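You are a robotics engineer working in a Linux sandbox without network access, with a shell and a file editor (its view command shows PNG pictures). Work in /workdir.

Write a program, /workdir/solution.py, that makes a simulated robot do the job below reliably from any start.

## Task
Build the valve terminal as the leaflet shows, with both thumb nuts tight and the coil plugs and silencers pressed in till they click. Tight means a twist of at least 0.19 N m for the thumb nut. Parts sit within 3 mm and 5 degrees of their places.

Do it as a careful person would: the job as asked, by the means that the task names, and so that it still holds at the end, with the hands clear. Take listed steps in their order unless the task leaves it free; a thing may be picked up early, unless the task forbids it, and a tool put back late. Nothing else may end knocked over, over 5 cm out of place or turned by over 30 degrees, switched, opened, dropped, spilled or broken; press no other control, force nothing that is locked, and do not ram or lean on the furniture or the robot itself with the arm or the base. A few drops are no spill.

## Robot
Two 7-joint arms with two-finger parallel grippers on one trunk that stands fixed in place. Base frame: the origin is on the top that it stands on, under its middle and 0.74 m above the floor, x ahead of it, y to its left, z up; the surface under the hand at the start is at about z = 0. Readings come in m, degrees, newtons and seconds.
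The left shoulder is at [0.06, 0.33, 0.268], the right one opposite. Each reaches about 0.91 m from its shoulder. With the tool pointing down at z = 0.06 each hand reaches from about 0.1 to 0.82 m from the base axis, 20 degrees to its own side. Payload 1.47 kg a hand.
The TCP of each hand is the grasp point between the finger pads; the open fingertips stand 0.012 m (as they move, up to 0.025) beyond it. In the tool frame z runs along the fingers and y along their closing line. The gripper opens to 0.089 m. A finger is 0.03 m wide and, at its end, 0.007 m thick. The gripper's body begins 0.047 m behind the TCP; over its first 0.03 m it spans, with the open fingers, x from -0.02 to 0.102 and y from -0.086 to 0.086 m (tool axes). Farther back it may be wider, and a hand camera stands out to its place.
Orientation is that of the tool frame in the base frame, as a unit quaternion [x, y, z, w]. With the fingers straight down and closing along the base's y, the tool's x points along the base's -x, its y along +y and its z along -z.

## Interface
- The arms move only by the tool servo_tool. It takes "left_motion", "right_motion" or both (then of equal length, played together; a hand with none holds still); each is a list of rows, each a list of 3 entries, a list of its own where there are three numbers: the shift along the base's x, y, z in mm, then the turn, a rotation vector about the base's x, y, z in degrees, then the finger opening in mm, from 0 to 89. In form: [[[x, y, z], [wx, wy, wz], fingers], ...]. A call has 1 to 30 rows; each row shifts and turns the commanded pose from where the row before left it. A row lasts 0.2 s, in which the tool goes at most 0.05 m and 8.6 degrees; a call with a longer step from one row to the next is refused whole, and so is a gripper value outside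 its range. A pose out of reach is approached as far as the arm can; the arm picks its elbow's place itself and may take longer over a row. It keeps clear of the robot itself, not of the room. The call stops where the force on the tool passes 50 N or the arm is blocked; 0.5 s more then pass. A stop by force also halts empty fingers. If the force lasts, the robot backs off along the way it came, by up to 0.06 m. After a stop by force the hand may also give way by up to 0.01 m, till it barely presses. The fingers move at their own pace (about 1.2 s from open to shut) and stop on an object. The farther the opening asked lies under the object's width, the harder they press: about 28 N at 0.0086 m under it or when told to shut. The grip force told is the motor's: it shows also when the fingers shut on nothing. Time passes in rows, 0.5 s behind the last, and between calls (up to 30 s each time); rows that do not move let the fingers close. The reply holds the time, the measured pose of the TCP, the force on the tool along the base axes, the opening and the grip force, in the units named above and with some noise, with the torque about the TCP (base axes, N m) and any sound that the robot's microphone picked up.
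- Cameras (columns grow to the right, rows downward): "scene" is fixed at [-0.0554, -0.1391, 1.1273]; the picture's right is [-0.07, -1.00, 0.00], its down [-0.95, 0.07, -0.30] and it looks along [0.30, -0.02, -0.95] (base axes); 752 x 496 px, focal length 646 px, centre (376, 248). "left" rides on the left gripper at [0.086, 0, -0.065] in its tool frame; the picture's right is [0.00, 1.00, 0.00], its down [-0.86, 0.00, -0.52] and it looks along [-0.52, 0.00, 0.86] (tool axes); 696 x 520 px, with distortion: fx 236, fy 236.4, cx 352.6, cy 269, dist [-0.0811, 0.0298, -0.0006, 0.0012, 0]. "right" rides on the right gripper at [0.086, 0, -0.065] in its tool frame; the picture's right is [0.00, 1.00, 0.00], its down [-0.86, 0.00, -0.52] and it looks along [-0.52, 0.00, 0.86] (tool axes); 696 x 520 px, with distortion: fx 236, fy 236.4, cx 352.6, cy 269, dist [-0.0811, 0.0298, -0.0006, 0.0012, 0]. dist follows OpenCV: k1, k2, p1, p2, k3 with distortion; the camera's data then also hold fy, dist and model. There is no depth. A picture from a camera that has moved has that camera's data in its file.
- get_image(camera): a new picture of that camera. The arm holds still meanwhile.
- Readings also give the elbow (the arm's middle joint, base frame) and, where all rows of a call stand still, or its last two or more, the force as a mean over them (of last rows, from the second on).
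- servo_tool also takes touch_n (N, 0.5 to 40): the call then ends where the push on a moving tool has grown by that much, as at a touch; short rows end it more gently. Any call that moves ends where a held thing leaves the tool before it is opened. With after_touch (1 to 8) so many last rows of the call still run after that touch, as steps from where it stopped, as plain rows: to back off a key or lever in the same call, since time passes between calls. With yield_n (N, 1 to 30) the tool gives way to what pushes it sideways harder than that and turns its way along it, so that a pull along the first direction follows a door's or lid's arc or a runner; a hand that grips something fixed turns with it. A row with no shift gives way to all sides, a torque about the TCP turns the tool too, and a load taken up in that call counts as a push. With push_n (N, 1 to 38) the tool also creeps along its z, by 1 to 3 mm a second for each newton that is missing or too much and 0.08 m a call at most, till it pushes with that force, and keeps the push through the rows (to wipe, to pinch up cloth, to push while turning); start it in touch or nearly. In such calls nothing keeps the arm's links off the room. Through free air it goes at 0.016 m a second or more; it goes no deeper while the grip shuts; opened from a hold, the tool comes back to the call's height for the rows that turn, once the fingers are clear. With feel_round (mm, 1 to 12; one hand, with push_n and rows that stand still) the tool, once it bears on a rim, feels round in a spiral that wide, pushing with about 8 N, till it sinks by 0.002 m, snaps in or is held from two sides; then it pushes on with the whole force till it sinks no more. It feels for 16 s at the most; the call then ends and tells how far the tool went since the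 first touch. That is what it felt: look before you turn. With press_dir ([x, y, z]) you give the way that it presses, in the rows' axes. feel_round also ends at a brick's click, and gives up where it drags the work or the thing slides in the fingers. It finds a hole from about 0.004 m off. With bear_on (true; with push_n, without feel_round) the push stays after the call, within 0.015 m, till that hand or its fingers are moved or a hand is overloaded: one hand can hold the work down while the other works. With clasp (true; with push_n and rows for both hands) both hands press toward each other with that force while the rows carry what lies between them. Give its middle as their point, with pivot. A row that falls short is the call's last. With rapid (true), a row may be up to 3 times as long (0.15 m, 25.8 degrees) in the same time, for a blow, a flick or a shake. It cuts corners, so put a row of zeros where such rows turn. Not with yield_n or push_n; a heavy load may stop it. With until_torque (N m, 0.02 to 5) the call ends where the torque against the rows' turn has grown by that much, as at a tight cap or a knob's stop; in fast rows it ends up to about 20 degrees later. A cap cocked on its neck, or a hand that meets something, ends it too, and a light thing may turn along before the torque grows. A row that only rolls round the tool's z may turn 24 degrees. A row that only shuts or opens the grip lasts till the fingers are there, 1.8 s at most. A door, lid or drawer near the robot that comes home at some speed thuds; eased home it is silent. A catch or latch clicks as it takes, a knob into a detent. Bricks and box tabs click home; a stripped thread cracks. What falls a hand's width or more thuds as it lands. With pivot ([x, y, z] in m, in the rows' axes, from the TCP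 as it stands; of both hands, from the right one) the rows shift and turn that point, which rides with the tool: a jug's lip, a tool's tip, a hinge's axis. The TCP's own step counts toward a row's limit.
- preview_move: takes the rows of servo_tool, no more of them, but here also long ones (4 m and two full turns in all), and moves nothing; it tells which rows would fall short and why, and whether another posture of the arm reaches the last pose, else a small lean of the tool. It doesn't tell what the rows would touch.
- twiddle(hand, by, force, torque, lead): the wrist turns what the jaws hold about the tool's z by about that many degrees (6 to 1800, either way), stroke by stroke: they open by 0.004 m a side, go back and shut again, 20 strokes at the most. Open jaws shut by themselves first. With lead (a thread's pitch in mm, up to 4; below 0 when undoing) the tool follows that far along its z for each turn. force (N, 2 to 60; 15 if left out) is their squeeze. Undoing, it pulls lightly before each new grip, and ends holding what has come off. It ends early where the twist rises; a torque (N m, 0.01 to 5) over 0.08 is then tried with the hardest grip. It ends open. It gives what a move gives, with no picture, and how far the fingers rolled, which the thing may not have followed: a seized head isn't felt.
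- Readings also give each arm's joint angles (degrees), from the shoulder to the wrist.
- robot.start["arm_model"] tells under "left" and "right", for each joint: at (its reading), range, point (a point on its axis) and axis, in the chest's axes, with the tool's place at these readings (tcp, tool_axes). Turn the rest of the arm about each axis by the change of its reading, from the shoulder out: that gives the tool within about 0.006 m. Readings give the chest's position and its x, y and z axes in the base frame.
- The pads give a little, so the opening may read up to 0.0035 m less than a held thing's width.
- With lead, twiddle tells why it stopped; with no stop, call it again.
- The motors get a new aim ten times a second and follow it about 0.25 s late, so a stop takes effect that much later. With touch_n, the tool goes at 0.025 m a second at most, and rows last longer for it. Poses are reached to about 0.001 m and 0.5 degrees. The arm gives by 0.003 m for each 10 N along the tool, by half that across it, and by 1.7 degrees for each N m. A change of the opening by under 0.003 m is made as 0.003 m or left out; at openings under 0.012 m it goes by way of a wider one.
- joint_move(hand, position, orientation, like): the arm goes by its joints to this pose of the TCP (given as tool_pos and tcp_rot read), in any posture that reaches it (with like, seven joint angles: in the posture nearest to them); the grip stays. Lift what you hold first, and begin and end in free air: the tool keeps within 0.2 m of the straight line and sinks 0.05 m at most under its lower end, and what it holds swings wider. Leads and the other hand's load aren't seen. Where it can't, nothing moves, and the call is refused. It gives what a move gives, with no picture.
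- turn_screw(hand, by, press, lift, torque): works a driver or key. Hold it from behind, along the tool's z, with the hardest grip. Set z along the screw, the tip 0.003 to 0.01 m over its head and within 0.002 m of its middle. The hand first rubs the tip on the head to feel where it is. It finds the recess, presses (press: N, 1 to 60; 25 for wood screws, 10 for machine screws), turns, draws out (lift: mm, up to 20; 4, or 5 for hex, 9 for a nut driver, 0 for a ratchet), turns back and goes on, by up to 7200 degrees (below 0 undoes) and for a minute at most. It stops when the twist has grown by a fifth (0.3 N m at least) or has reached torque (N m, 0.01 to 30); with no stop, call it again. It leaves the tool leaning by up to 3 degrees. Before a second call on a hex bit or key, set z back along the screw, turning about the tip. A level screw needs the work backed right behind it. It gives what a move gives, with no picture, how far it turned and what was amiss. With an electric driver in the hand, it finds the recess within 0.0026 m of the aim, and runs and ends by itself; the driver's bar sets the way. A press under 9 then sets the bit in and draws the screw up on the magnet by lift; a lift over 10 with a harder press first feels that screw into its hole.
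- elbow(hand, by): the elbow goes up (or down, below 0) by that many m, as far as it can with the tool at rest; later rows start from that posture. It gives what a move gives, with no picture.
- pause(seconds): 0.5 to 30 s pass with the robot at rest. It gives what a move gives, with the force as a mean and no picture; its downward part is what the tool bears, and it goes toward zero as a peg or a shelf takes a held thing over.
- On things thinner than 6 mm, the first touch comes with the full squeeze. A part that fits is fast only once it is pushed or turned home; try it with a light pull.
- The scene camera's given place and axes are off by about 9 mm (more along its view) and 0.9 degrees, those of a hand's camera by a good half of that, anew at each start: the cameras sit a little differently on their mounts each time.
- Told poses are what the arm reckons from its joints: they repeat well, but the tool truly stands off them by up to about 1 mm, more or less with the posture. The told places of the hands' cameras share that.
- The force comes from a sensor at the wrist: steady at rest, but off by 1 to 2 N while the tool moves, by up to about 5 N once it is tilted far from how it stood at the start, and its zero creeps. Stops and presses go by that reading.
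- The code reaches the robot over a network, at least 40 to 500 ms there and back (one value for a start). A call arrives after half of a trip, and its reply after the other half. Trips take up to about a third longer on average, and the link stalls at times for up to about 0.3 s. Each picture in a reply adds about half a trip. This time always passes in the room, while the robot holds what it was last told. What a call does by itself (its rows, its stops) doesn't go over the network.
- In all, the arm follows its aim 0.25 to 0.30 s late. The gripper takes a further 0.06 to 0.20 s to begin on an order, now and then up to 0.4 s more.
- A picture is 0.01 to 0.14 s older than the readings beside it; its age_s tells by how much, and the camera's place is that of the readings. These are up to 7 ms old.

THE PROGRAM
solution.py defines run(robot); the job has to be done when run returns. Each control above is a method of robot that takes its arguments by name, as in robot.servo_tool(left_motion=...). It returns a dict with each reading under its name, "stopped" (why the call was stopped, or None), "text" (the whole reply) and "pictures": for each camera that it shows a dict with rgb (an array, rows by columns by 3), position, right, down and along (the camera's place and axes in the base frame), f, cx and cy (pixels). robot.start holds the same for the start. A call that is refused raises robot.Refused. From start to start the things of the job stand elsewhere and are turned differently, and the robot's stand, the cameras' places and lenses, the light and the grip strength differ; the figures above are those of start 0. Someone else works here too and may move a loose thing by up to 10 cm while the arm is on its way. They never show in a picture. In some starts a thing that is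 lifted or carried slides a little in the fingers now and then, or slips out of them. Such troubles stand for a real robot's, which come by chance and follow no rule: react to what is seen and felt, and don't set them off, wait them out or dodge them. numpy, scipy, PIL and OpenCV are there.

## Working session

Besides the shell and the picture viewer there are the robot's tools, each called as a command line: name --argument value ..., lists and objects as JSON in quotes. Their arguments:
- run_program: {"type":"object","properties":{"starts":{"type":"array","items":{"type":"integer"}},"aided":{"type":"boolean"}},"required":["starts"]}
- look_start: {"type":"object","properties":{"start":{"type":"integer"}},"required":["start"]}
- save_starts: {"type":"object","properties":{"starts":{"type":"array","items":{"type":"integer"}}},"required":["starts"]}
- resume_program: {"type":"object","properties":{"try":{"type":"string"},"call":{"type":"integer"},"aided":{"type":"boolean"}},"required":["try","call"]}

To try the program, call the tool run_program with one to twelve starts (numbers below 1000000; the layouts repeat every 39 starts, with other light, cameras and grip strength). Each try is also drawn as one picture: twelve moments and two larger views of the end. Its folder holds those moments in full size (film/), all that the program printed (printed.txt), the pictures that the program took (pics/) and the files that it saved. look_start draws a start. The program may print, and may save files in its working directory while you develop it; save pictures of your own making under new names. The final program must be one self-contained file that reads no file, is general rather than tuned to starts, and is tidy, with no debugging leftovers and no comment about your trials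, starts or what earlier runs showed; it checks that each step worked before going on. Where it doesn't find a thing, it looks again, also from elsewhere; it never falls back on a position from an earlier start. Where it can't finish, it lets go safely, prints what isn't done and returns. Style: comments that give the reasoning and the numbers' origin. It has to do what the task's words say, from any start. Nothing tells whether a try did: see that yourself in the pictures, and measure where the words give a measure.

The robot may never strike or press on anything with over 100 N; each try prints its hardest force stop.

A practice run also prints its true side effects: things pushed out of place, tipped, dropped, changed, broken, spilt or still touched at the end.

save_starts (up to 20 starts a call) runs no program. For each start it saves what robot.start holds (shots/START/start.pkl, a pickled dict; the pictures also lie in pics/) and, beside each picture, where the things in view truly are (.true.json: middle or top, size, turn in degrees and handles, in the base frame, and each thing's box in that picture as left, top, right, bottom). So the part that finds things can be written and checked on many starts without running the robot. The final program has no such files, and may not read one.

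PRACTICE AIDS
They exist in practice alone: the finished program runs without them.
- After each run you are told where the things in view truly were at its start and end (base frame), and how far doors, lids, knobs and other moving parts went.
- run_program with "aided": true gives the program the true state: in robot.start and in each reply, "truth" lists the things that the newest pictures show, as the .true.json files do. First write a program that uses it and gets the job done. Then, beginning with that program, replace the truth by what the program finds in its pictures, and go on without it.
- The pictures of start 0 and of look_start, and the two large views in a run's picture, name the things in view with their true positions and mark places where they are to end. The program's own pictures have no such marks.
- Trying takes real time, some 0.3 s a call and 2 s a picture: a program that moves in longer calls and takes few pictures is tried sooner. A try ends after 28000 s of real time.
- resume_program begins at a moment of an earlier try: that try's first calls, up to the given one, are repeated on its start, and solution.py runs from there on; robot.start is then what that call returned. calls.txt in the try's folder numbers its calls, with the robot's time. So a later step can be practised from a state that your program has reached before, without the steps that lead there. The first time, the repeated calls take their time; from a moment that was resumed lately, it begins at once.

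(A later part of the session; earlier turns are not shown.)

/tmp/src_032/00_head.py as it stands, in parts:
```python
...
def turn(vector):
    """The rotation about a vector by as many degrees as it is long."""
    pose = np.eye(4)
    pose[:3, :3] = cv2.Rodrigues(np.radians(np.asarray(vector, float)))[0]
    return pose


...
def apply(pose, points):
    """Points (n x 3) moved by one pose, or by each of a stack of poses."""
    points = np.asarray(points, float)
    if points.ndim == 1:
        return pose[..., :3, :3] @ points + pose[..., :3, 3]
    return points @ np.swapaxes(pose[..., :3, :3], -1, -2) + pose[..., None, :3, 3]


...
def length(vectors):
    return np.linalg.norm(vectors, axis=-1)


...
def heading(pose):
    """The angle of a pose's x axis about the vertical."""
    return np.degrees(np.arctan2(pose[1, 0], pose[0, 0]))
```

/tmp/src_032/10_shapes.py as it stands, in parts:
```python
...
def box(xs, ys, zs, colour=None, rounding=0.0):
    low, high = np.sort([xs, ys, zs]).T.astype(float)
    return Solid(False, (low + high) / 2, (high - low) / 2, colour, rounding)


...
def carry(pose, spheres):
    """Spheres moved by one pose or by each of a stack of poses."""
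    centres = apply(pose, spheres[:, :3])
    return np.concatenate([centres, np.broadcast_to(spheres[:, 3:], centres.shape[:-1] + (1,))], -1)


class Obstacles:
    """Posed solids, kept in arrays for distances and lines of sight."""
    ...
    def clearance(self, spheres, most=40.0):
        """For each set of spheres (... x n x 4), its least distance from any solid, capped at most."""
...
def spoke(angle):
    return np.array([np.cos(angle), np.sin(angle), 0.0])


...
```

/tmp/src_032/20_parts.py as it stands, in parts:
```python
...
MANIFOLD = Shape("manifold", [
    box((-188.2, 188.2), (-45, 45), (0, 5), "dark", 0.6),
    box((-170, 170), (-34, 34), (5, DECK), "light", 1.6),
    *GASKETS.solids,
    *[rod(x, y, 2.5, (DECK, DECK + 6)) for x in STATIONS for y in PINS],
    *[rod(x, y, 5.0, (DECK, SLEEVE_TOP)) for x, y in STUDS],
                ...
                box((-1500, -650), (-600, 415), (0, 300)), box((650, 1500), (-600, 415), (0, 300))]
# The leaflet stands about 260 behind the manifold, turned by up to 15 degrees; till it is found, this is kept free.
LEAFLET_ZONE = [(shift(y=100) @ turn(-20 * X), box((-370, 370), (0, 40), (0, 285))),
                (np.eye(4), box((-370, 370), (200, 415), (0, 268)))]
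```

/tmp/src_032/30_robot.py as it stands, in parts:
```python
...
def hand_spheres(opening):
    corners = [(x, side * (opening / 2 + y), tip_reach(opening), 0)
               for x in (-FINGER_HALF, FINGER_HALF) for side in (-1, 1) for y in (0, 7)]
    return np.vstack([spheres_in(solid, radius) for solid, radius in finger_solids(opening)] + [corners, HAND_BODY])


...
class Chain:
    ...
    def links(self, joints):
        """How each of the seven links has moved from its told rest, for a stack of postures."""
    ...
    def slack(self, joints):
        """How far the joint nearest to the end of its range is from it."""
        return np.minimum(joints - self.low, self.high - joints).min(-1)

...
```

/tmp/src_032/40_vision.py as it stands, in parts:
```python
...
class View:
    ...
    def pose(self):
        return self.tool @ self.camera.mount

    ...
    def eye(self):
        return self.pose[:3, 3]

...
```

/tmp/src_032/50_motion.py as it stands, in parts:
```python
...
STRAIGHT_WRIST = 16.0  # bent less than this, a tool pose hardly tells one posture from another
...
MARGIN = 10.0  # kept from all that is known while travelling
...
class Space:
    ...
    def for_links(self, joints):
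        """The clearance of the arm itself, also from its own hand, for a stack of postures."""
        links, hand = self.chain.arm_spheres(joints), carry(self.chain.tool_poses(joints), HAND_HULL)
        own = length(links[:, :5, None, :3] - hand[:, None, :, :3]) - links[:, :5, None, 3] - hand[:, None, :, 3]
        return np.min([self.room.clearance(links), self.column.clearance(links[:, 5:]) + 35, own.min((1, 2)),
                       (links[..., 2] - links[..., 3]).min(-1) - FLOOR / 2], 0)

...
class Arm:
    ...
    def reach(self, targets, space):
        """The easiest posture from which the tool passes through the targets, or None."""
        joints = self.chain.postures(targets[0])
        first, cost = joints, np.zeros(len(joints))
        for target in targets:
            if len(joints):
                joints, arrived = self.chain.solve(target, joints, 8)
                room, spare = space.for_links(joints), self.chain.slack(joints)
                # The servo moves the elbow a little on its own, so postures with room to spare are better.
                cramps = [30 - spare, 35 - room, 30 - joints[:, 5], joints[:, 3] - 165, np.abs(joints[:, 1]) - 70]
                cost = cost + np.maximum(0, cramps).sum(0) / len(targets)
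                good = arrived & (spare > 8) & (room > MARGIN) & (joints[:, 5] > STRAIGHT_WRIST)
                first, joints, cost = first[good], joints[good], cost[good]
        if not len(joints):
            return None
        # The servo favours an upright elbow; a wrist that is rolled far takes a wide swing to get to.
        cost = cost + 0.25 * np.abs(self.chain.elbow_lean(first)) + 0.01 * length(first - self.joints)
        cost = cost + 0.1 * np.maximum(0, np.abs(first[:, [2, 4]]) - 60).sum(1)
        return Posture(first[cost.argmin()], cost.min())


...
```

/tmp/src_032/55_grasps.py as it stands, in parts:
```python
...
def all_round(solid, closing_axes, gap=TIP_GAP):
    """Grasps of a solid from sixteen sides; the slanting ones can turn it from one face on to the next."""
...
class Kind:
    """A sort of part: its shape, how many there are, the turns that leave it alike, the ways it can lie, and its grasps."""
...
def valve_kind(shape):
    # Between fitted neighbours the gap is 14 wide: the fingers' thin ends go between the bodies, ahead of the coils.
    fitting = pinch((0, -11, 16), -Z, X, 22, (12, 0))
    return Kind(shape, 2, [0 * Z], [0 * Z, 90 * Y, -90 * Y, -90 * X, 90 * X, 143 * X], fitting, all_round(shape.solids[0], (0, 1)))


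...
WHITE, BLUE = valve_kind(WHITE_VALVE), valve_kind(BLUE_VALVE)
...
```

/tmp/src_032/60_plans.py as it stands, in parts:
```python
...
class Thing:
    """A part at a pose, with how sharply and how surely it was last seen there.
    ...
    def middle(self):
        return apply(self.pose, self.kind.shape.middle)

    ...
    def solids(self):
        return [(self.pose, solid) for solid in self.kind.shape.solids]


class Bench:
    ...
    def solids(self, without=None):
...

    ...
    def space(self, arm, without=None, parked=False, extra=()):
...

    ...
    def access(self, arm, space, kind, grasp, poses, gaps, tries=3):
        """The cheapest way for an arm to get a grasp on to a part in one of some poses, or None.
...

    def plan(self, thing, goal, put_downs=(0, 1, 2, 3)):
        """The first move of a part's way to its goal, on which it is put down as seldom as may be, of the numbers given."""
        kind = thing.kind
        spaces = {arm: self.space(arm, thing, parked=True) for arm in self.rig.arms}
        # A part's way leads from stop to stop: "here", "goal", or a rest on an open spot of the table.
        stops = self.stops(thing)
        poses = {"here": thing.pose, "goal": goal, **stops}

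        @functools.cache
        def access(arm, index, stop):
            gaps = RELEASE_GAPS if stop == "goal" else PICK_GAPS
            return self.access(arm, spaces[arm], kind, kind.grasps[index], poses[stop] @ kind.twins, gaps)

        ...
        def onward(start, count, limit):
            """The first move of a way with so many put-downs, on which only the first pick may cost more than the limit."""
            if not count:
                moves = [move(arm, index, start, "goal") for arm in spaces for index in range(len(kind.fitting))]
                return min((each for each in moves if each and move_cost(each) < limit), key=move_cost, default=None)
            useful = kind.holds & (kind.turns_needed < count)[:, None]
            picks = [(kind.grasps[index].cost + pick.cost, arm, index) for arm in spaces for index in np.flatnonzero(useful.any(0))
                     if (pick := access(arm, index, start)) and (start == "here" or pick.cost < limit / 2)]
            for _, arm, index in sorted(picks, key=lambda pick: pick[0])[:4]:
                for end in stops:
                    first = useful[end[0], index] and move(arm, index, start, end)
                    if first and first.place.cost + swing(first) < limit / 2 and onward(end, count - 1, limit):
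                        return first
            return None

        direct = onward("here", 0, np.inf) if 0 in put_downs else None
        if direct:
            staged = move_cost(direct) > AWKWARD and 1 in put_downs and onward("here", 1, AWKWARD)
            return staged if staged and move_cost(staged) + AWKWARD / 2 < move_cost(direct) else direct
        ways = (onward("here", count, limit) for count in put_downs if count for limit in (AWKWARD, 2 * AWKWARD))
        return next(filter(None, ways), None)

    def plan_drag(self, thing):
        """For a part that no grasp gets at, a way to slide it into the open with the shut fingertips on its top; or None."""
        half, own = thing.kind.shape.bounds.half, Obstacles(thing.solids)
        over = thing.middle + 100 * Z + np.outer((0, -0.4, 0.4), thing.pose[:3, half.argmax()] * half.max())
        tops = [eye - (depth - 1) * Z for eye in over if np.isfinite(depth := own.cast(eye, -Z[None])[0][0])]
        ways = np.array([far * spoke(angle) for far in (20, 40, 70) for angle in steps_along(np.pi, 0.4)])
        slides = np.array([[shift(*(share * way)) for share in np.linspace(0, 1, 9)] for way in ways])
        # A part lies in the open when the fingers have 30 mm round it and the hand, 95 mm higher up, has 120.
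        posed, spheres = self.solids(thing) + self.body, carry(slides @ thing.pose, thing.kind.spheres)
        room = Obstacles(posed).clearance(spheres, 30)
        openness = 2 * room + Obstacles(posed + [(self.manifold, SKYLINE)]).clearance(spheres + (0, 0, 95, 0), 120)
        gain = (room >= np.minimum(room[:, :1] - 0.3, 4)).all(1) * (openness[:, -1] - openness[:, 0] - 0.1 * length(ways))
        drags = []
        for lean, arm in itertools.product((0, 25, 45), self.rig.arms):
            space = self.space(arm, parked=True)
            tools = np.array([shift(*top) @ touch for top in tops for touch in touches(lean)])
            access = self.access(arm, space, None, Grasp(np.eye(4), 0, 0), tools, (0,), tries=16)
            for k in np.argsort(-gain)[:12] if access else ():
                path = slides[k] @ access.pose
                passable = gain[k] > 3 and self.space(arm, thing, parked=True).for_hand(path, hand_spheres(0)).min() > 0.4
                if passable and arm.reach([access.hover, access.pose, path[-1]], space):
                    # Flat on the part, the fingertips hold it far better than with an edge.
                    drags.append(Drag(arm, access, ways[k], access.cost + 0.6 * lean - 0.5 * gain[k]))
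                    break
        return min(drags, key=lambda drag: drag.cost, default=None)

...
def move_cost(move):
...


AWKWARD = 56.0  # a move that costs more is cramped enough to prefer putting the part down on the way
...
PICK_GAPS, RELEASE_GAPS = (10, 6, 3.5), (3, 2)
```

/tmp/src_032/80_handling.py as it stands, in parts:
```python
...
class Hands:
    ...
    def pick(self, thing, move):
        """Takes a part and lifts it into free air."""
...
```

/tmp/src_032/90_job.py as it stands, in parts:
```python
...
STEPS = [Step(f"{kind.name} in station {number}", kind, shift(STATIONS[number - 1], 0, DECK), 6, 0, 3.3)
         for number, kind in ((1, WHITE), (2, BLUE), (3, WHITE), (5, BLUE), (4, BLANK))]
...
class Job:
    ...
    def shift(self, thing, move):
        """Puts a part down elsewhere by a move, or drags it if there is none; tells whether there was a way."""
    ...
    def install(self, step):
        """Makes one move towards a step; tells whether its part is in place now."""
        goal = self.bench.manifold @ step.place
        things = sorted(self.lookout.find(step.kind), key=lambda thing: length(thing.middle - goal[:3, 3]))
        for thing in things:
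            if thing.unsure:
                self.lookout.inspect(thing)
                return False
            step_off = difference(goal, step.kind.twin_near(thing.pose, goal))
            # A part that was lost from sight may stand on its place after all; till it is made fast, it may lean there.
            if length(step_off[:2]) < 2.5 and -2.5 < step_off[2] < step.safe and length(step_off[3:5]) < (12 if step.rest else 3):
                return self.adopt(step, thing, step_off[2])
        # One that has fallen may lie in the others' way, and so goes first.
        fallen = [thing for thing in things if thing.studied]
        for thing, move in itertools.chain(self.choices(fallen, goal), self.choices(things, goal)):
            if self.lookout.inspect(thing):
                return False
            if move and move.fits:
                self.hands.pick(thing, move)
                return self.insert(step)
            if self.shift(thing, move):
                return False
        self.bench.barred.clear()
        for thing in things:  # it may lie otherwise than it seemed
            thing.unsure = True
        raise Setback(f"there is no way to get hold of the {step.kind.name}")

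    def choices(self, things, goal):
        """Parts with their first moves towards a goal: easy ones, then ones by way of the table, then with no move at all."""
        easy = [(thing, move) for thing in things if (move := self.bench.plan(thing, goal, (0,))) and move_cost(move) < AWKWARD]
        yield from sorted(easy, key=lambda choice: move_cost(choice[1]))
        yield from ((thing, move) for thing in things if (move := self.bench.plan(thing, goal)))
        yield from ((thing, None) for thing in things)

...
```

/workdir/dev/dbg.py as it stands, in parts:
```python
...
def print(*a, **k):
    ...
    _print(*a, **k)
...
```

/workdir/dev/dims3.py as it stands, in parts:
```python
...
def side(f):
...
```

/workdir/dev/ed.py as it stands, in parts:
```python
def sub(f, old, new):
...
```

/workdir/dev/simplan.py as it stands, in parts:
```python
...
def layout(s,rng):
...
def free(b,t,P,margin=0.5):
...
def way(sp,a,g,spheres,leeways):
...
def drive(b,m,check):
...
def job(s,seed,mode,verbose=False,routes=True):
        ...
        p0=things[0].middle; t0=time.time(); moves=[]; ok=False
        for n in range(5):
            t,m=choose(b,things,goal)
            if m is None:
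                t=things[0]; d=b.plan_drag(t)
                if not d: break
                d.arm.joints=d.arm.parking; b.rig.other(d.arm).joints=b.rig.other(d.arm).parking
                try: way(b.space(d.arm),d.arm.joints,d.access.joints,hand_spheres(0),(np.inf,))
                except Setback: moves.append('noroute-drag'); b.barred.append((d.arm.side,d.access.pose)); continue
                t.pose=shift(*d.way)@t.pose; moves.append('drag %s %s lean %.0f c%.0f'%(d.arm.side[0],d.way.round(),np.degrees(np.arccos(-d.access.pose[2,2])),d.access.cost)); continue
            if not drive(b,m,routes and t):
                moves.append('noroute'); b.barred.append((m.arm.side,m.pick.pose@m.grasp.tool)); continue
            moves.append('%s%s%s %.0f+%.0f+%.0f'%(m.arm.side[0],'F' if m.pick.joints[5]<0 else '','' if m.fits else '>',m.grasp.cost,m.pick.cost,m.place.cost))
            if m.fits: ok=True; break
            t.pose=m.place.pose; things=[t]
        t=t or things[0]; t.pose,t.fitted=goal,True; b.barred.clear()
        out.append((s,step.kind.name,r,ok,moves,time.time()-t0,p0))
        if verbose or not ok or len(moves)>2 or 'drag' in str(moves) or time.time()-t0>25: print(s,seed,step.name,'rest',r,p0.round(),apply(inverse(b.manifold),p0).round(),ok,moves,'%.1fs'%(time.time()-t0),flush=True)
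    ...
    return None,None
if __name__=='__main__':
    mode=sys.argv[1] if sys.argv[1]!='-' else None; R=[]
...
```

View /workdir/shots/25/pics/000_scene.png

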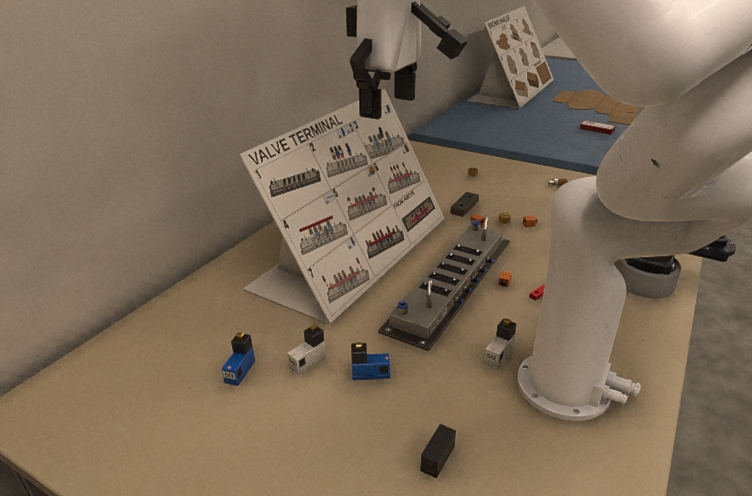

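```bash
cd /workdir/dev; export OMP_NUM_THREADS=1; cat > t80.py <<'EOF'
from simplan import *
rows=[]; Ms=[]
for s in range(29):
    rng=np.random.default_rng(0); rig,b=layout(s,rng); Ms.append((s,b.manifold[:2,3].round(),round(heading(b.manifold))))
    for t in b.things:
        rho=min(length((t.middle-a.chain.shoulder)[:2]) for a in rig.arms); foot=length(t.middle[:2])
        cl=Obstacles(b.body).clearance(carry(t.pose,t.kind.spheres),200)
        m=Obstacles([(b.manifold,x) for x in MANIFOLD.solids]).clearance(carry(t.pose,t.kind.spheres),400)
        rows.append((s,t.kind.name,t.middle[:2].round(),rho,foot,cl,m))
print(Ms)
for r in sorted(rows,key=lambda r:r[5])[:30]: print(r[0],r[1],r[2],'rho %.0f foot %.0f clear %.0f manifold %.0f'%r[3:])
P=np.array([r[2] for r in rows]); print(P.min(0),P.max(0),len(P))
print('near manifold',np.sort([r[6] for r in rows])[:30].round())
im=np.full((700,1300,3),255,np.uint8)
for r in rows: cv2.circle(im,(int(650-r[2][1]*0.9),int(650-r[2][0]*0.9)),3,(0,0,255) if 'valve' in r[1] or 'block' in r[1] else (255,0,0),-1)
for y in (-330,330): cv2.circle(im,(int(650-y*0.9),int(650-54)),int(66*.9),(0,0,0),1)
cv2.circle(im,(650,650),45,(0,0,0),1)
cv2.imwrite('/workdir/v/spread.png',im)
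EOF
python t80.py
```

```text
[(0, array([ 301., -230.]), -90), (1, array([300.,  71.]), -90), (2, array([300.,  70.]), -90), (3, array([301.,  70.]), -90), (4, array([300.,  70.]), -90), (5, array([ 301., -231.]), -90), (6, array([250.,  70.]), -90), (7, array([300., 120.]), -90), (8, array([ 300., -129.]), -90), (9, array([300.,  70.]), -90), (10, array([296., 121.]), -90), (11, array([297.,  72.]), -90), (12, array([303., 172.]), -90), (13, array([297.,  71.]), -90), (14, array([306.,  68.]), -90), (15, array([332., 190.]), -135), (16, array([249., -80.]), -90), (17, array([301.,  70.]), -90), (18, array([302., 171.]), -90), (19, array([302.,  73.]), -90), (20, array([300.,  71.]), -90), (21, array([300., 171.]), -90), (22, array([300., -30.]), -90), (23, array([300., -30.]), -90), (24, array([ 300., -230.]), -90), (25, array([300., 170.]), -90), (26, array([300.,  70.]), -90), (27, array([250., 170.]), -90), (28, array([300., 120.]), -90)]
27 blue valve [ 11. 412.] rho 96 foot 412 clear 5 manifold 175
11 silencer [  99. -241.] rho 97 foot 261 clear 6 manifold 175
7 clamp bar [153. 192.] rho 167 foot 246 clear 11 manifold 78
16 blanking block [ 82. 231.] rho 101 foot 245 clear 14 manifold 162
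21 blue valve [ 48. 225.] rho 106 foot 230 clear 15 manifold 174
19 silencer [ -1. -81.] rho 256 foot 81 clear 18 manifold 235
0 clamp bar [ 160. -523.] rho 217 foot 547 clear 19 manifold 130
13 blue valve [91. 36.] rho 296 foot 98 clear 22 manifold 125
25 white valve [159. 315.] rho 100 foot 353 clear 23 manifold 82
21 clamp bar [  89. -101.] rho 231 foot 135 clear 25 manifold 108
12 clamp bar [ 92. 140.] rho 193 foot 168 clear 27 manifold 38
27 thumb nut [ 77. -46.] rho 285 foot 90 clear 27 manifold 118
22 clamp bar [157. 209.] rho 155 foot 261 clear 28 manifold 92
13 coil plug [ 158. -281.] rho 109 foot 322 clear 29 manifold 174
5 white valve [ 66. -88.] rho 242 foot 110 clear 30 manifold 174
11 thumb nut [ 91. -19.] rho 312 foot 93 clear 30 manifold 140
17 coil plug [  84. -226.] rho 107 foot 241 clear 31 manifold 192
27 silencer [ 69. 207.] rho 123 foot 218 clear 32 manifold 120
17 white valve [173. 276.] rho 126 foot 326 clear 33 manifold 57
1 blue valve [178. 279.] rho 129 foot 331 clear 35 manifold 51
17 coil plug [ 162. -373.] rho 111 foot 407 clear 35 manifold 257
11 clamp bar [277. 271.] rho 225 foot 388 clear 36 manifold 3
8 clamp bar [ 105. -180.] rho 156 foot 208 clear 38 manifold 24
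18 coil plug [ 73. -68.] rho 262 foot 100 clear 40 manifold 176
25 clamp bar [112.  24.] rho 311 foot 115 clear 40 manifold 85
0 silencer [ 186. -337.] rho 126 foot 385 clear 41 manifold 42
3 thumb nut [104.  -1.] rho 332 foot 104 clear 41 manifold 131
10 clamp bar [156. 153.] rho 201 foot 219 clear 41 manifold 77
13 white valve [180. 322.] rho 121 foot 369 clear 41 manifold 71
26 coil plug [ 142. -241.] rho 121 foot 280 clear 41 manifold 152
[ -29. -724.] [618. 627.] 426
near manifold [-4  0  1  1  2  2  2  3  3  3  3  3  3  4  4  5  5  5  5  5  6  6  7  7  7  8  8  9  9  9]
```

View /workdir/v/spread.png

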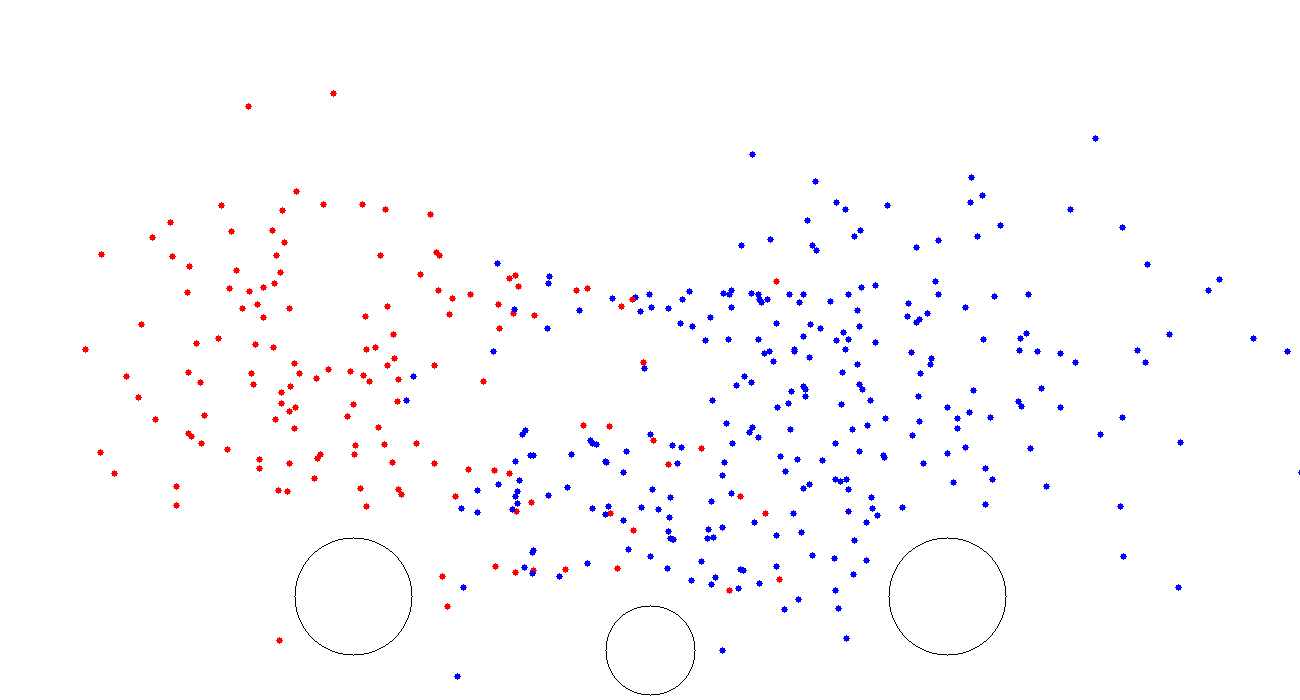

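```bash
cd /workdir/dev; export OMP_NUM_THREADS=1; cat > e1.py <<'EOF'
from ed import *
sub('50_motion.py','self.column.clearance(links[:, 5:]) + 35','self.column.clearance(links[:, 5:]) + 45')
sub('50_motion.py','''                good = arrived & (spare > 8) & (room > MARGIN) & (joints[:, 5] > STRAIGHT_WRIST)
''','''                within = self.chain.slack(joints - 7 * np.eye(7)[3]) > 8  # close to its column an elbow needs all of its range
                good = arrived & within & (room > MARGIN) & (joints[:, 5] > STRAIGHT_WRIST)
''')
sub('60_plans.py','''    def plan(self, thing, goal, put_downs=(0, 1, 2, 3)):
        """The first move of a part's way to its goal, on which it is put down as seldom as may be, of the numbers given."""
        kind = thing.kind
''','''    def cost_at(self, thing, goal):
        """What it costs at least to have a hand at a part's goal with it: infinite where neither hand gets there."""
        ways = [self.access(arm, self.space(arm, thing, parked=True), thing.kind, grasp, goal @ thing.kind.twins, RELEASE_GAPS)
                for arm in self.rig.arms for grasp in thing.kind.fitting]
        return min((way.cost for way in ways if way), default=np.inf)

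    def plan(self, thing, goal, put_downs=(0, 1, 2, 3)):
        """The first move of a part's way to its goal, on which it is put down as seldom as may be, of the numbers given."""
        kind, given = thing.kind, max(0, self.cost_at(thing, goal) - AWKWARD / 2)  # no put-down makes a cramped goal any easier
        if given == np.inf:
            return None
''')
sub('60_plans.py','''if each and move_cost(each) < limit), key''','''if each and move_cost(each) < limit + given), key''')
sub('60_plans.py','''staged = move_cost(direct) > AWKWARD and 1 in put_downs and onward("here", 1, AWKWARD)
            return staged if staged and move_cost(staged) + AWKWARD / 2 < move_cost(direct) else direct''',
'''staged = move_cost(direct) > AWKWARD + given and 1 in put_downs and onward("here", 1, AWKWARD)
            return staged if staged and move_cost(staged) + AWKWARD / 2 + given < move_cost(direct) else direct''')
sub('90_job.py','''        yield from ((thing, None) for thing in things)''','''        yield from ((thing, None) for thing in things if self.bench.cost_at(thing, goal) < np.inf)''')
sub('90_job.py','''there is no way to get hold of the {step.kind.name}''','''there is no way to get the {step.kind.name} to its place''')
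EOF
python e1.py; python t76.py 27
cat > t81.py <<'EOF'
from simplan import *
# one part close to a column or the foot
def one(rig,b,step,t):
    goal=b.manifold@step.place; moves=[]; t0=time.time(); b.barred.clear()
    for a in rig.arms: a.joints=a.parking
    for n in range(6):
        m=b.plan(t,goal)
        if m is None:
            d=b.plan_drag(t)
            if not d: return False,moves,time.time()-t0
            for a in rig.arms: a.joints=a.parking
            try: way(b.space(d.arm),d.arm.joints,d.access.joints,hand_spheres(0),(np.inf,))
            except Setback: moves.append('noroute-drag'); b.barred.append((d.arm.side,d.access.pose)); continue
            t.pose=shift(*d.way)@t.pose; moves.append('drag %s %s lean %.0f c%.0f'%(d.arm.side[0],d.way[:2].round(),np.degrees(np.arccos(-d.access.pose[2,2])),d.access.cost)); continue
        if not drive(b,m,t): moves.append('noroute'); b.barred.append((m.arm.side,m.pick.pose@m.grasp.tool)); continue
        gi=[g is m.grasp for g in t.kind.grasps].index(True)
        moves.append('%s%s g%d %.0f+%.0f+%.0f'%(m.arm.side[0],'' if m.fits else '>',gi,m.grasp.cost,m.pick.cost,m.place.cost))
        if m.fits or m.place.cost<30: return True,moves,time.time()-t0
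        t.pose=m.place.pose
    return False,moves,time.time()-t0
def case(seed,kinds):
    rng=np.random.default_rng(seed); s=int(rng.choice([5,25,27,16,6,15,1,28,8,12]))
    rig,b=layout(s,rng); b.things=[]
    kind=kinds[seed%len(kinds)]; step=[x for x in STEPS if x.kind is kind][0]
    for st in STEPS[:STEPS.index(step)]:
        f=Thing(st.kind,b.manifold@st.place); f.fitted=True
        if EARLY==0: b.things.append(f)
    t=Thing(kind,np.eye(4)); b.things.append(t)
    while True:
        if rng.random()<0.8: c=rig.arms[rng.integers(2)].chain.shoulder*(1,1,0)+rng.uniform(96,130)*spoke(np.radians(rng.uniform(-120,120)))
        else: c=rng.uniform(81,105)*spoke(np.radians(rng.uniform(-95,95)))
        P=turn(rng.uniform(0,360)*Z)@kind.rests[0]; P=shift(*((c-apply(P,kind.shape.middle))*(1,1,0)))@P
        if free(b,t,P,4): break
    t.pose=P; return s,rig,b,step,t
EARLY=1
if __name__=='__main__':
    kinds=eval(sys.argv[1]); R=[]
    for seed in eval(sys.argv[2]):
        s,rig,b,step,t=case(seed,kinds); p=t.middle; rho=min(length((p-a.chain.shoulder)[:2]) for a in rig.arms); h=heading(t.pose)
        ok,moves,dt=one(rig,b,step,t); R.append((ok,dt,'drag' in str(moves)))
        print(seed,'L',s,t.kind.name,p[:2].round(),'rho %.0f yaw %.0f'%(rho,h),'OK' if ok else 'FAIL',moves,'%.0fs'%dt,flush=True)
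    R=np.array(R); print('n',len(R),'fail',(R[:,0]==0).sum(),'drags',R[:,2].sum(),'time',R[:,1].mean(),R[:,1].max())
EOF
(timeout 500 python t81.py "[WHITE,BLANK]" "range(0,50)" > /tmp/a.txt &) ; timeout 500 python t81.py "[THUMB,COIL_PLUG,MUFFLER]" "range(0,60)" > /tmp/b.txt; sleep 5; grep -E "FAIL|drag|noroute|^n " /tmp/a.txt /tmp/b.txt | cut -c1-220; wc -l /tmp/a.txt /tmp/b.txt
```

```text
white valve in station 1 l0:51/51(1) l1:52/52(1) r0:26/26(1) r1:-/-(1)
blue valve in station 2 l0:54/54(1) l1:55/55(1) r0:19/19(1) r1:26/26(1)
white valve in station 3 l0:45/45(1) l1:45/45(1) r0:17/17(1) r1:17/17(1)
blue valve in station 5 l0:13/13(1) l1:13/13(1) r0:2/2(1) r1:2/2(1)
blanking block in station 4 l0:36/36(2) l1:36/36(2) r0:17/17(2) r1:17/17(2)
clamp bar l0:35/35(1) l1:35/35(1) r0:17/17(1) r1:23/23(1)
left thumb nut l0:52/52(24) r0:-/-(3)
right thumb nut l0:4/4(24) r0:1/1(24)
coil plug in station 1 l0:8/8(2) l1:37/37(1) l2:28/28(4) r0:17/17(2) r1:-/-(1) r2:2/2(3)
      press l:23 l:24 l:23 l:23 r:4 r:- r:4 r:22
coil plug in station 2 l0:6/6(2) l1:-/-(1) l2:23/23(4) r0:19/19(1) r1:-/-(0) r2:2/2(4)
      press l:18 l:19 l:19 l:18 r:2 r:6 r:2 r:13
coil plug in station 3 l0:6/6(2) l1:-/-(1) l2:16/16(4) r0:22/22(1) r1:-/-(0) r2:2/2(4)
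      press l:14 l:14 l:14 l:14 r:2 r:2 r:2 r:7
coil plug in station 5 l0:6/6(2) l1:12/12(2) l2:7/7(4) r0:7/7(2) r1:12/12(2) r2:2/2(4)
      press l:6 l:6 l:6 l:5 r:2 r:2 r:2 r:7
left silencer l0:32/5(8) l1:24/1(6) r0:-/14(6) r1:-/-(5)
      press l:33 l:36 l:33 l:33 r:31 r:- r:26 r:-
right silencer l0:2/2(11) l1:2/2(8) r0:16/1(11) r1:27/6(8)
      press l:2 l:2 l:3 l:2 r:2 r:2 r:2 r:4
/tmp/a.txt:20 L 8 white valve [ 15. 419.] rho 99 yaw -110 FAIL [] 0s
/tmp/a.txt:31 L 15 blanking block [  81. -425.] rho 98 yaw -8 FAIL [] 0s
/tmp/a.txt:35 L 25 blanking block [ -7. -83.] rho 256 yaw 163 OK ['drag l [ 58. -39.] lean 25 c27', 'l g0 12+13+9'] 4s
/tmp/a.txt:43 L 15 blanking block [ 127. -432.] rho 122 yaw 151 OK ['drag r [58. 39.] lean 45 c45', 'r> g23 21+32+25'] 6s
/tmp/a.txt:46 L 15 white valve [76. 35.] rho 296 yaw -81 FAIL [] 4s
/tmp/a.txt:n 50 fail 3 drags 2.0 time 2.532701487541199 6.120763063430786
/tmp/b.txt:11 L 25 silencer [  31. -454.] rho 128 yaw 47 FAIL [] 1s
/tmp/b.txt:13 L 8 coil plug [ -8. -95.] rho 244 yaw -32 OK ['noroute', 'r> g3 12+76+9'] 10s
/tmp/b.txt:28 L 1 coil plug [  21. -210.] rho 126 yaw -168 OK ['drag r [-58.  39.] lean 45 c25', 'r> g4 12+79+15'] 4s
/tmp/b.txt:31 L 15 coil plug [  81. -425.] rho 98 yaw -8 FAIL [] 1s
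/tmp/b.txt:34 L 5 coil plug [186. 341.] rho 127 yaw -13 OK ['drag r [ 39. -58.] lean 45 c19', 'l g0 0+20+2'] 4s
/tmp/b.txt:35 L 25 silencer [ -7. -83.] rho 256 yaw 163 OK ['drag l [-39. -58.] lean 25 c35', 'r> g3 12+44+8'] 7s
/tmp/b.txt:43 L 15 coil plug [ 127. -432.] rho 122 yaw 151 OK ['drag r [39.  8.] lean 45 c45', 'r g0 0+35+2'] 3s
/tmp/b.txt:n 60 fail 2 drags 4.0 time 4.255182600021362 22.021207332611084
  51 /tmp/a.txt
  61 /tmp/b.txt
 112 total
```

```bash
cd /workdir/dev; export OMP_NUM_THREADS=1; python - <<'EOF'
s=open('t81.py').read()
s=s.replace("""        if rng.random()<0.8: c=""","""        if seed>=1000: c=min(rig.arms,key=lambda a:length(a.chain.shoulder-b.manifold[:3,3])).chain.shoulder*(1,1,0)+rng.uniform(96,130)*spoke(np.radians(rng.uniform(-50,15)*np.sign(b.manifold[1,3])))
        elif rng.random()<0.8: c=""")
s=s.replace("s=int(rng.choice([5,25,27,16,6,15,1,28,8,12]))","s=int(rng.choice([5,25,27,16,6,15,1,28,8,12] if seed<1000 else [5,25,27,28,8,6]))")
open('t81.py','w').write(s)
EOF
(timeout 500 python t81.py "[WHITE,BLANK]" "range(1000,1060)" > /tmp/a.txt &) ; timeout 500 python t81.py "[THUMB,COIL_PLUG,MUFFLER]" "range(1000,1060)" > /tmp/b.txt; sleep 5; grep -E "FAIL|drag|noroute|^n " /tmp/a.txt /tmp/b.txt | cut -c1-220; wc -l /tmp/a.txt /tmp/b.txt
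```

```text
/tmp/a.txt:1001 L 6 blanking block [139. 271.] rho 99 yaw -133 OK ['drag r [58. 39.] lean 45 c24', 'l> g45 24+13+26'] 9s
/tmp/a.txt:1019 L 27 blanking block [163. 322.] rho 103 yaw 97 OK ['drag l [14. 69.] lean 25 c51', 'l> g23 21+17+3'] 9s
/tmp/a.txt:1038 L 27 white valve [173. 311.] rho 115 yaw -90 FAIL [] 1s
/tmp/a.txt:n 60 fail 1 drags 2.0 time 3.4594087680180867 8.956011056900024
/tmp/b.txt:1001 L 6 silencer [139. 271.] rho 99 yaw -133 OK ['drag r [58. 39.] lean 45 c15', 'l> g6 20+28+6'] 9s
/tmp/b.txt:1003 L 25 coil plug [178. 328.] rho 118 yaw -100 OK ['drag r [14. 69.] lean 45 c15', 'l> g14 19+13+5'] 6s
/tmp/b.txt:1015 L 28 coil plug [150. 284.] rho 101 yaw -110 OK ['drag r [ 14. -69.] lean 45 c15', 'r> g16 20+4+14'] 5s
/tmp/b.txt:1019 L 27 silencer [163. 322.] rho 103 yaw 97 OK ['drag l [14. 69.] lean 45 c25', 'l> g1 3+15+4'] 6s
/tmp/b.txt:1042 L 8 coil plug [ 160. -309.] rho 102 yaw -167 OK ['drag l [33. 22.] lean 45 c19', 'r g0 0+23+1'] 3s
/tmp/b.txt:1055 L 27 silencer [146. 288.] rho 96 yaw 93 OK ['drag r [  4. -20.] lean 45 c16', 'l> g20 19+41+2'] 6s
/tmp/b.txt:n 60 fail 0 drags 6.0 time 4.989707565307617 20.117006063461304
  61 /tmp/a.txt
  61 /tmp/b.txt
 122 total
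```

```bash
cd /workdir/dev; export OMP_NUM_THREADS=1; cat > e2.py <<'EOF'
from ed import *
sub('55_grasps.py','''    return Kind(shape, 2, [0 * Z], [0 * Z, 90 * Y, -90 * Y, -90 * X, 90 * X, 143 * X], fitting, all_round(shape.solids[0], (0, 1)))
''','''    # In a narrow place the hand may only have room higher up, with the fingers on the coil.
    body, coil = (all_round(solid, (0, 1)) for solid in shape.solids[:2])
    turning = body + [grasp._replace(cost=grasp.cost + 25) for grasp in coil if grasp.tool[2, 2] < -0.4]
    return Kind(shape, 2, [0 * Z], [0 * Z, 90 * Y, -90 * Y, -90 * X, 90 * X, 143 * X], fitting, turning)
''')
sub('60_plans.py','''        half, own = thing.kind.shape.bounds.half, Obstacles(thing.solids)
        over = thing.middle + 100 * Z + np.outer((0, -0.4, 0.4), thing.pose[:3, half.argmax()] * half.max())
''','''        halves, own = (thing.pose[:3, :3] * thing.kind.shape.bounds.half).T * (1, 1, 0), Obstacles(thing.solids)
        over = thing.middle + 100 * Z + np.outer((0, -0.4, 0.4), max(halves, key=length))
''')
sub('20_parts.py','''# The leaflet stands about 260 behind the manifold, turned by up to 15 degrees; till it is found, this is kept free.
LEAFLET_ZONE = [(shift(y=100) @ turn(-20 * X), box((-370, 370), (0, 40), (0, 285))),
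                (np.eye(4), box((-370, 370), (200, 415), (0, 268)))]''','''# The leaflet stands 170 to 280 behind the manifold, turned by up to 15 degrees; till it is found, this is kept free.
LEAFLET_ZONE = [(shift(y=65) @ turn(-24 * X), box((-370, 370), (0, 60), (0, 290))),
                (np.eye(4), box((-370, 370), (190, 415), (0, 268)))]''')
EOF
python e2.py; grep -n "LEAFLET_ZONE" ../src/*.py; grep -n "def find_leaflet" -A32 ../src/*.py; cat > t82.py <<'EOF'
from t81 import *
for s,xy in ((25,(159,315)),(27,(10,412)),(27,(77,-46))):
    rig,b=layout(s,np.random.default_rng(0)); t=min(b.things,key=lambda t:length(t.middle[:2]-xy))
    print(s,t.kind.name,one(rig,b,[x for x in STEPS if x.kind is t.kind][0],t))
print(WHITE.turns_needed,len(WHITE.grasps))
EOF
python t82.py; python t81.py "[WHITE,BLANK]" "[20,31,46,1038]"
```

```text
../src/20_parts.py:61:LEAFLET_ZONE = [(shift(y=65) @ turn(-24 * X), box((-370, 370), (0, 60), (0, 290))),
../src/70_lookout.py:58:        bench.fixtures += [(bench.manifold @ pose, solid) for pose, solid in LEAFLET_ZONE]
../src/70_lookout.py:90:    def find_leaflet(self, views):
../src/70_lookout.py-91-        """Fits the leaflet to where paper hides the table, and keeps the arms off its true place from then on."""
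../src/70_lookout.py-92-        bench, samples = self.bench, []
../src/70_lookout.py-93-        for view in views:
../src/70_lookout.py-94-            evidence = self.evidence(view, [])
../src/70_lookout.py-95-            pixels = np.flatnonzero(evidence.colours == TABLE_TOP)[::17]
../src/70_lookout.py-96-            gains = evidence.gain(evidence.coarse_tones.reshape(-1, 3)[pixels], LIGHT, TABLE_TOP)
../src/70_lookout.py-97-            samples.append((view.eye, evidence.rays[pixels], gains))
../src/70_lookout.py-98-
../src/70_lookout.py-99-        def paper(values):
../src/70_lookout.py-100-            tents = [Obstacles(leaflet(pose)[1:]) for pose in bench.manifold @ planar(values)]
../src/70_lookout.py-101-            return np.array([sum(gains[tent.cast(eye, rays)[1] >= 0].sum() for eye, rays, gains in samples) for tent in tents])
../src/70_lookout.py-102-
../src/70_lookout.py-103-        guesses = np.array(list(itertools.product(range(-150, 151, 60), range(215, 320, 25), range(-16, 17, 8))), float)
../src/70_lookout.py-104-        best, _ = climb(paper, guesses, np.array([210, 100]), steps=(10, 6, 4, 3, 2, 1))
../src/70_lookout.py-105-        self.sheets = leaflet(bench.manifold @ planar(best[None])[0], grown=8)
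../src/70_lookout.py-106-        bench.fixtures = [(bench.manifold, solid) for solid in SURROUNDINGS] + self.sheets
../src/70_lookout.py-107-
../src/70_lookout.py-108-    # ------------------------------------------------ the parts
../src/70_lookout.py-109-
../src/70_lookout.py-110-    def scene(self, things):
../src/70_lookout.py-111-        """What a camera has before it besides its own hand, the table first: the fixed scene, the robot, and these things."""
../src/70_lookout.py-112-        posed = [(self.bench.manifold, solid) for solid in [TABLE] + MANIFOLD.solids] + self.sheets
../src/70_lookout.py-113-        return posed + self.bench.body + [solid for thing in things for solid in thing.solids]
../src/70_lookout.py-114-
../src/70_lookout.py-115-    def evidence(self, view, things):
../src/70_lookout.py-116-        return Evidence(view, self.scene(things) + view.hand(2.5))
../src/70_lookout.py-117-
../src/70_lookout.py-118-    def cover(self, view, thing, grown):
../src/70_lookout.py-119-        """All that may hide a part in a picture."""
../src/70_lookout.py-120-        return Obstacles(self.scene(other for other in self.bench.things if other is not thing) + view.hand(grown))
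../src/70_lookout.py-121-
../src/70_lookout.py-122-    def covered(self, camera, tool, opening=WIDEST):
25 white valve (True, ['l> g67 45+33+12'], 1.0925383567810059)
27 blue valve (True, ['l> g68 46+10+4'], 4.072691202163696)
27 thumb nut (True, ['l> g28 20+2+3'], 3.1330103874206543)
[0 1 1 1 1 2] 94
20 L 8 white valve [ 15. 419.] rho 99 yaw -110 OK ['drag l [-69.  14.] lean 45 c35', 'l> g29 20+40+1'] 5s
31 L 15 blanking block [  81. -425.] rho 98 yaw -8 FAIL [] 1s
46 L 15 white valve [76. 35.] rho 296 yaw -81 OK ['r> g70 45+1+22'] 3s
1038 L 27 white valve [173. 311.] rho 115 yaw -90 OK ['l> g70 45+24+16'] 2s
n 4 fail 1 drags 1.0 time 2.6332799792289734 5.010358572006226
```

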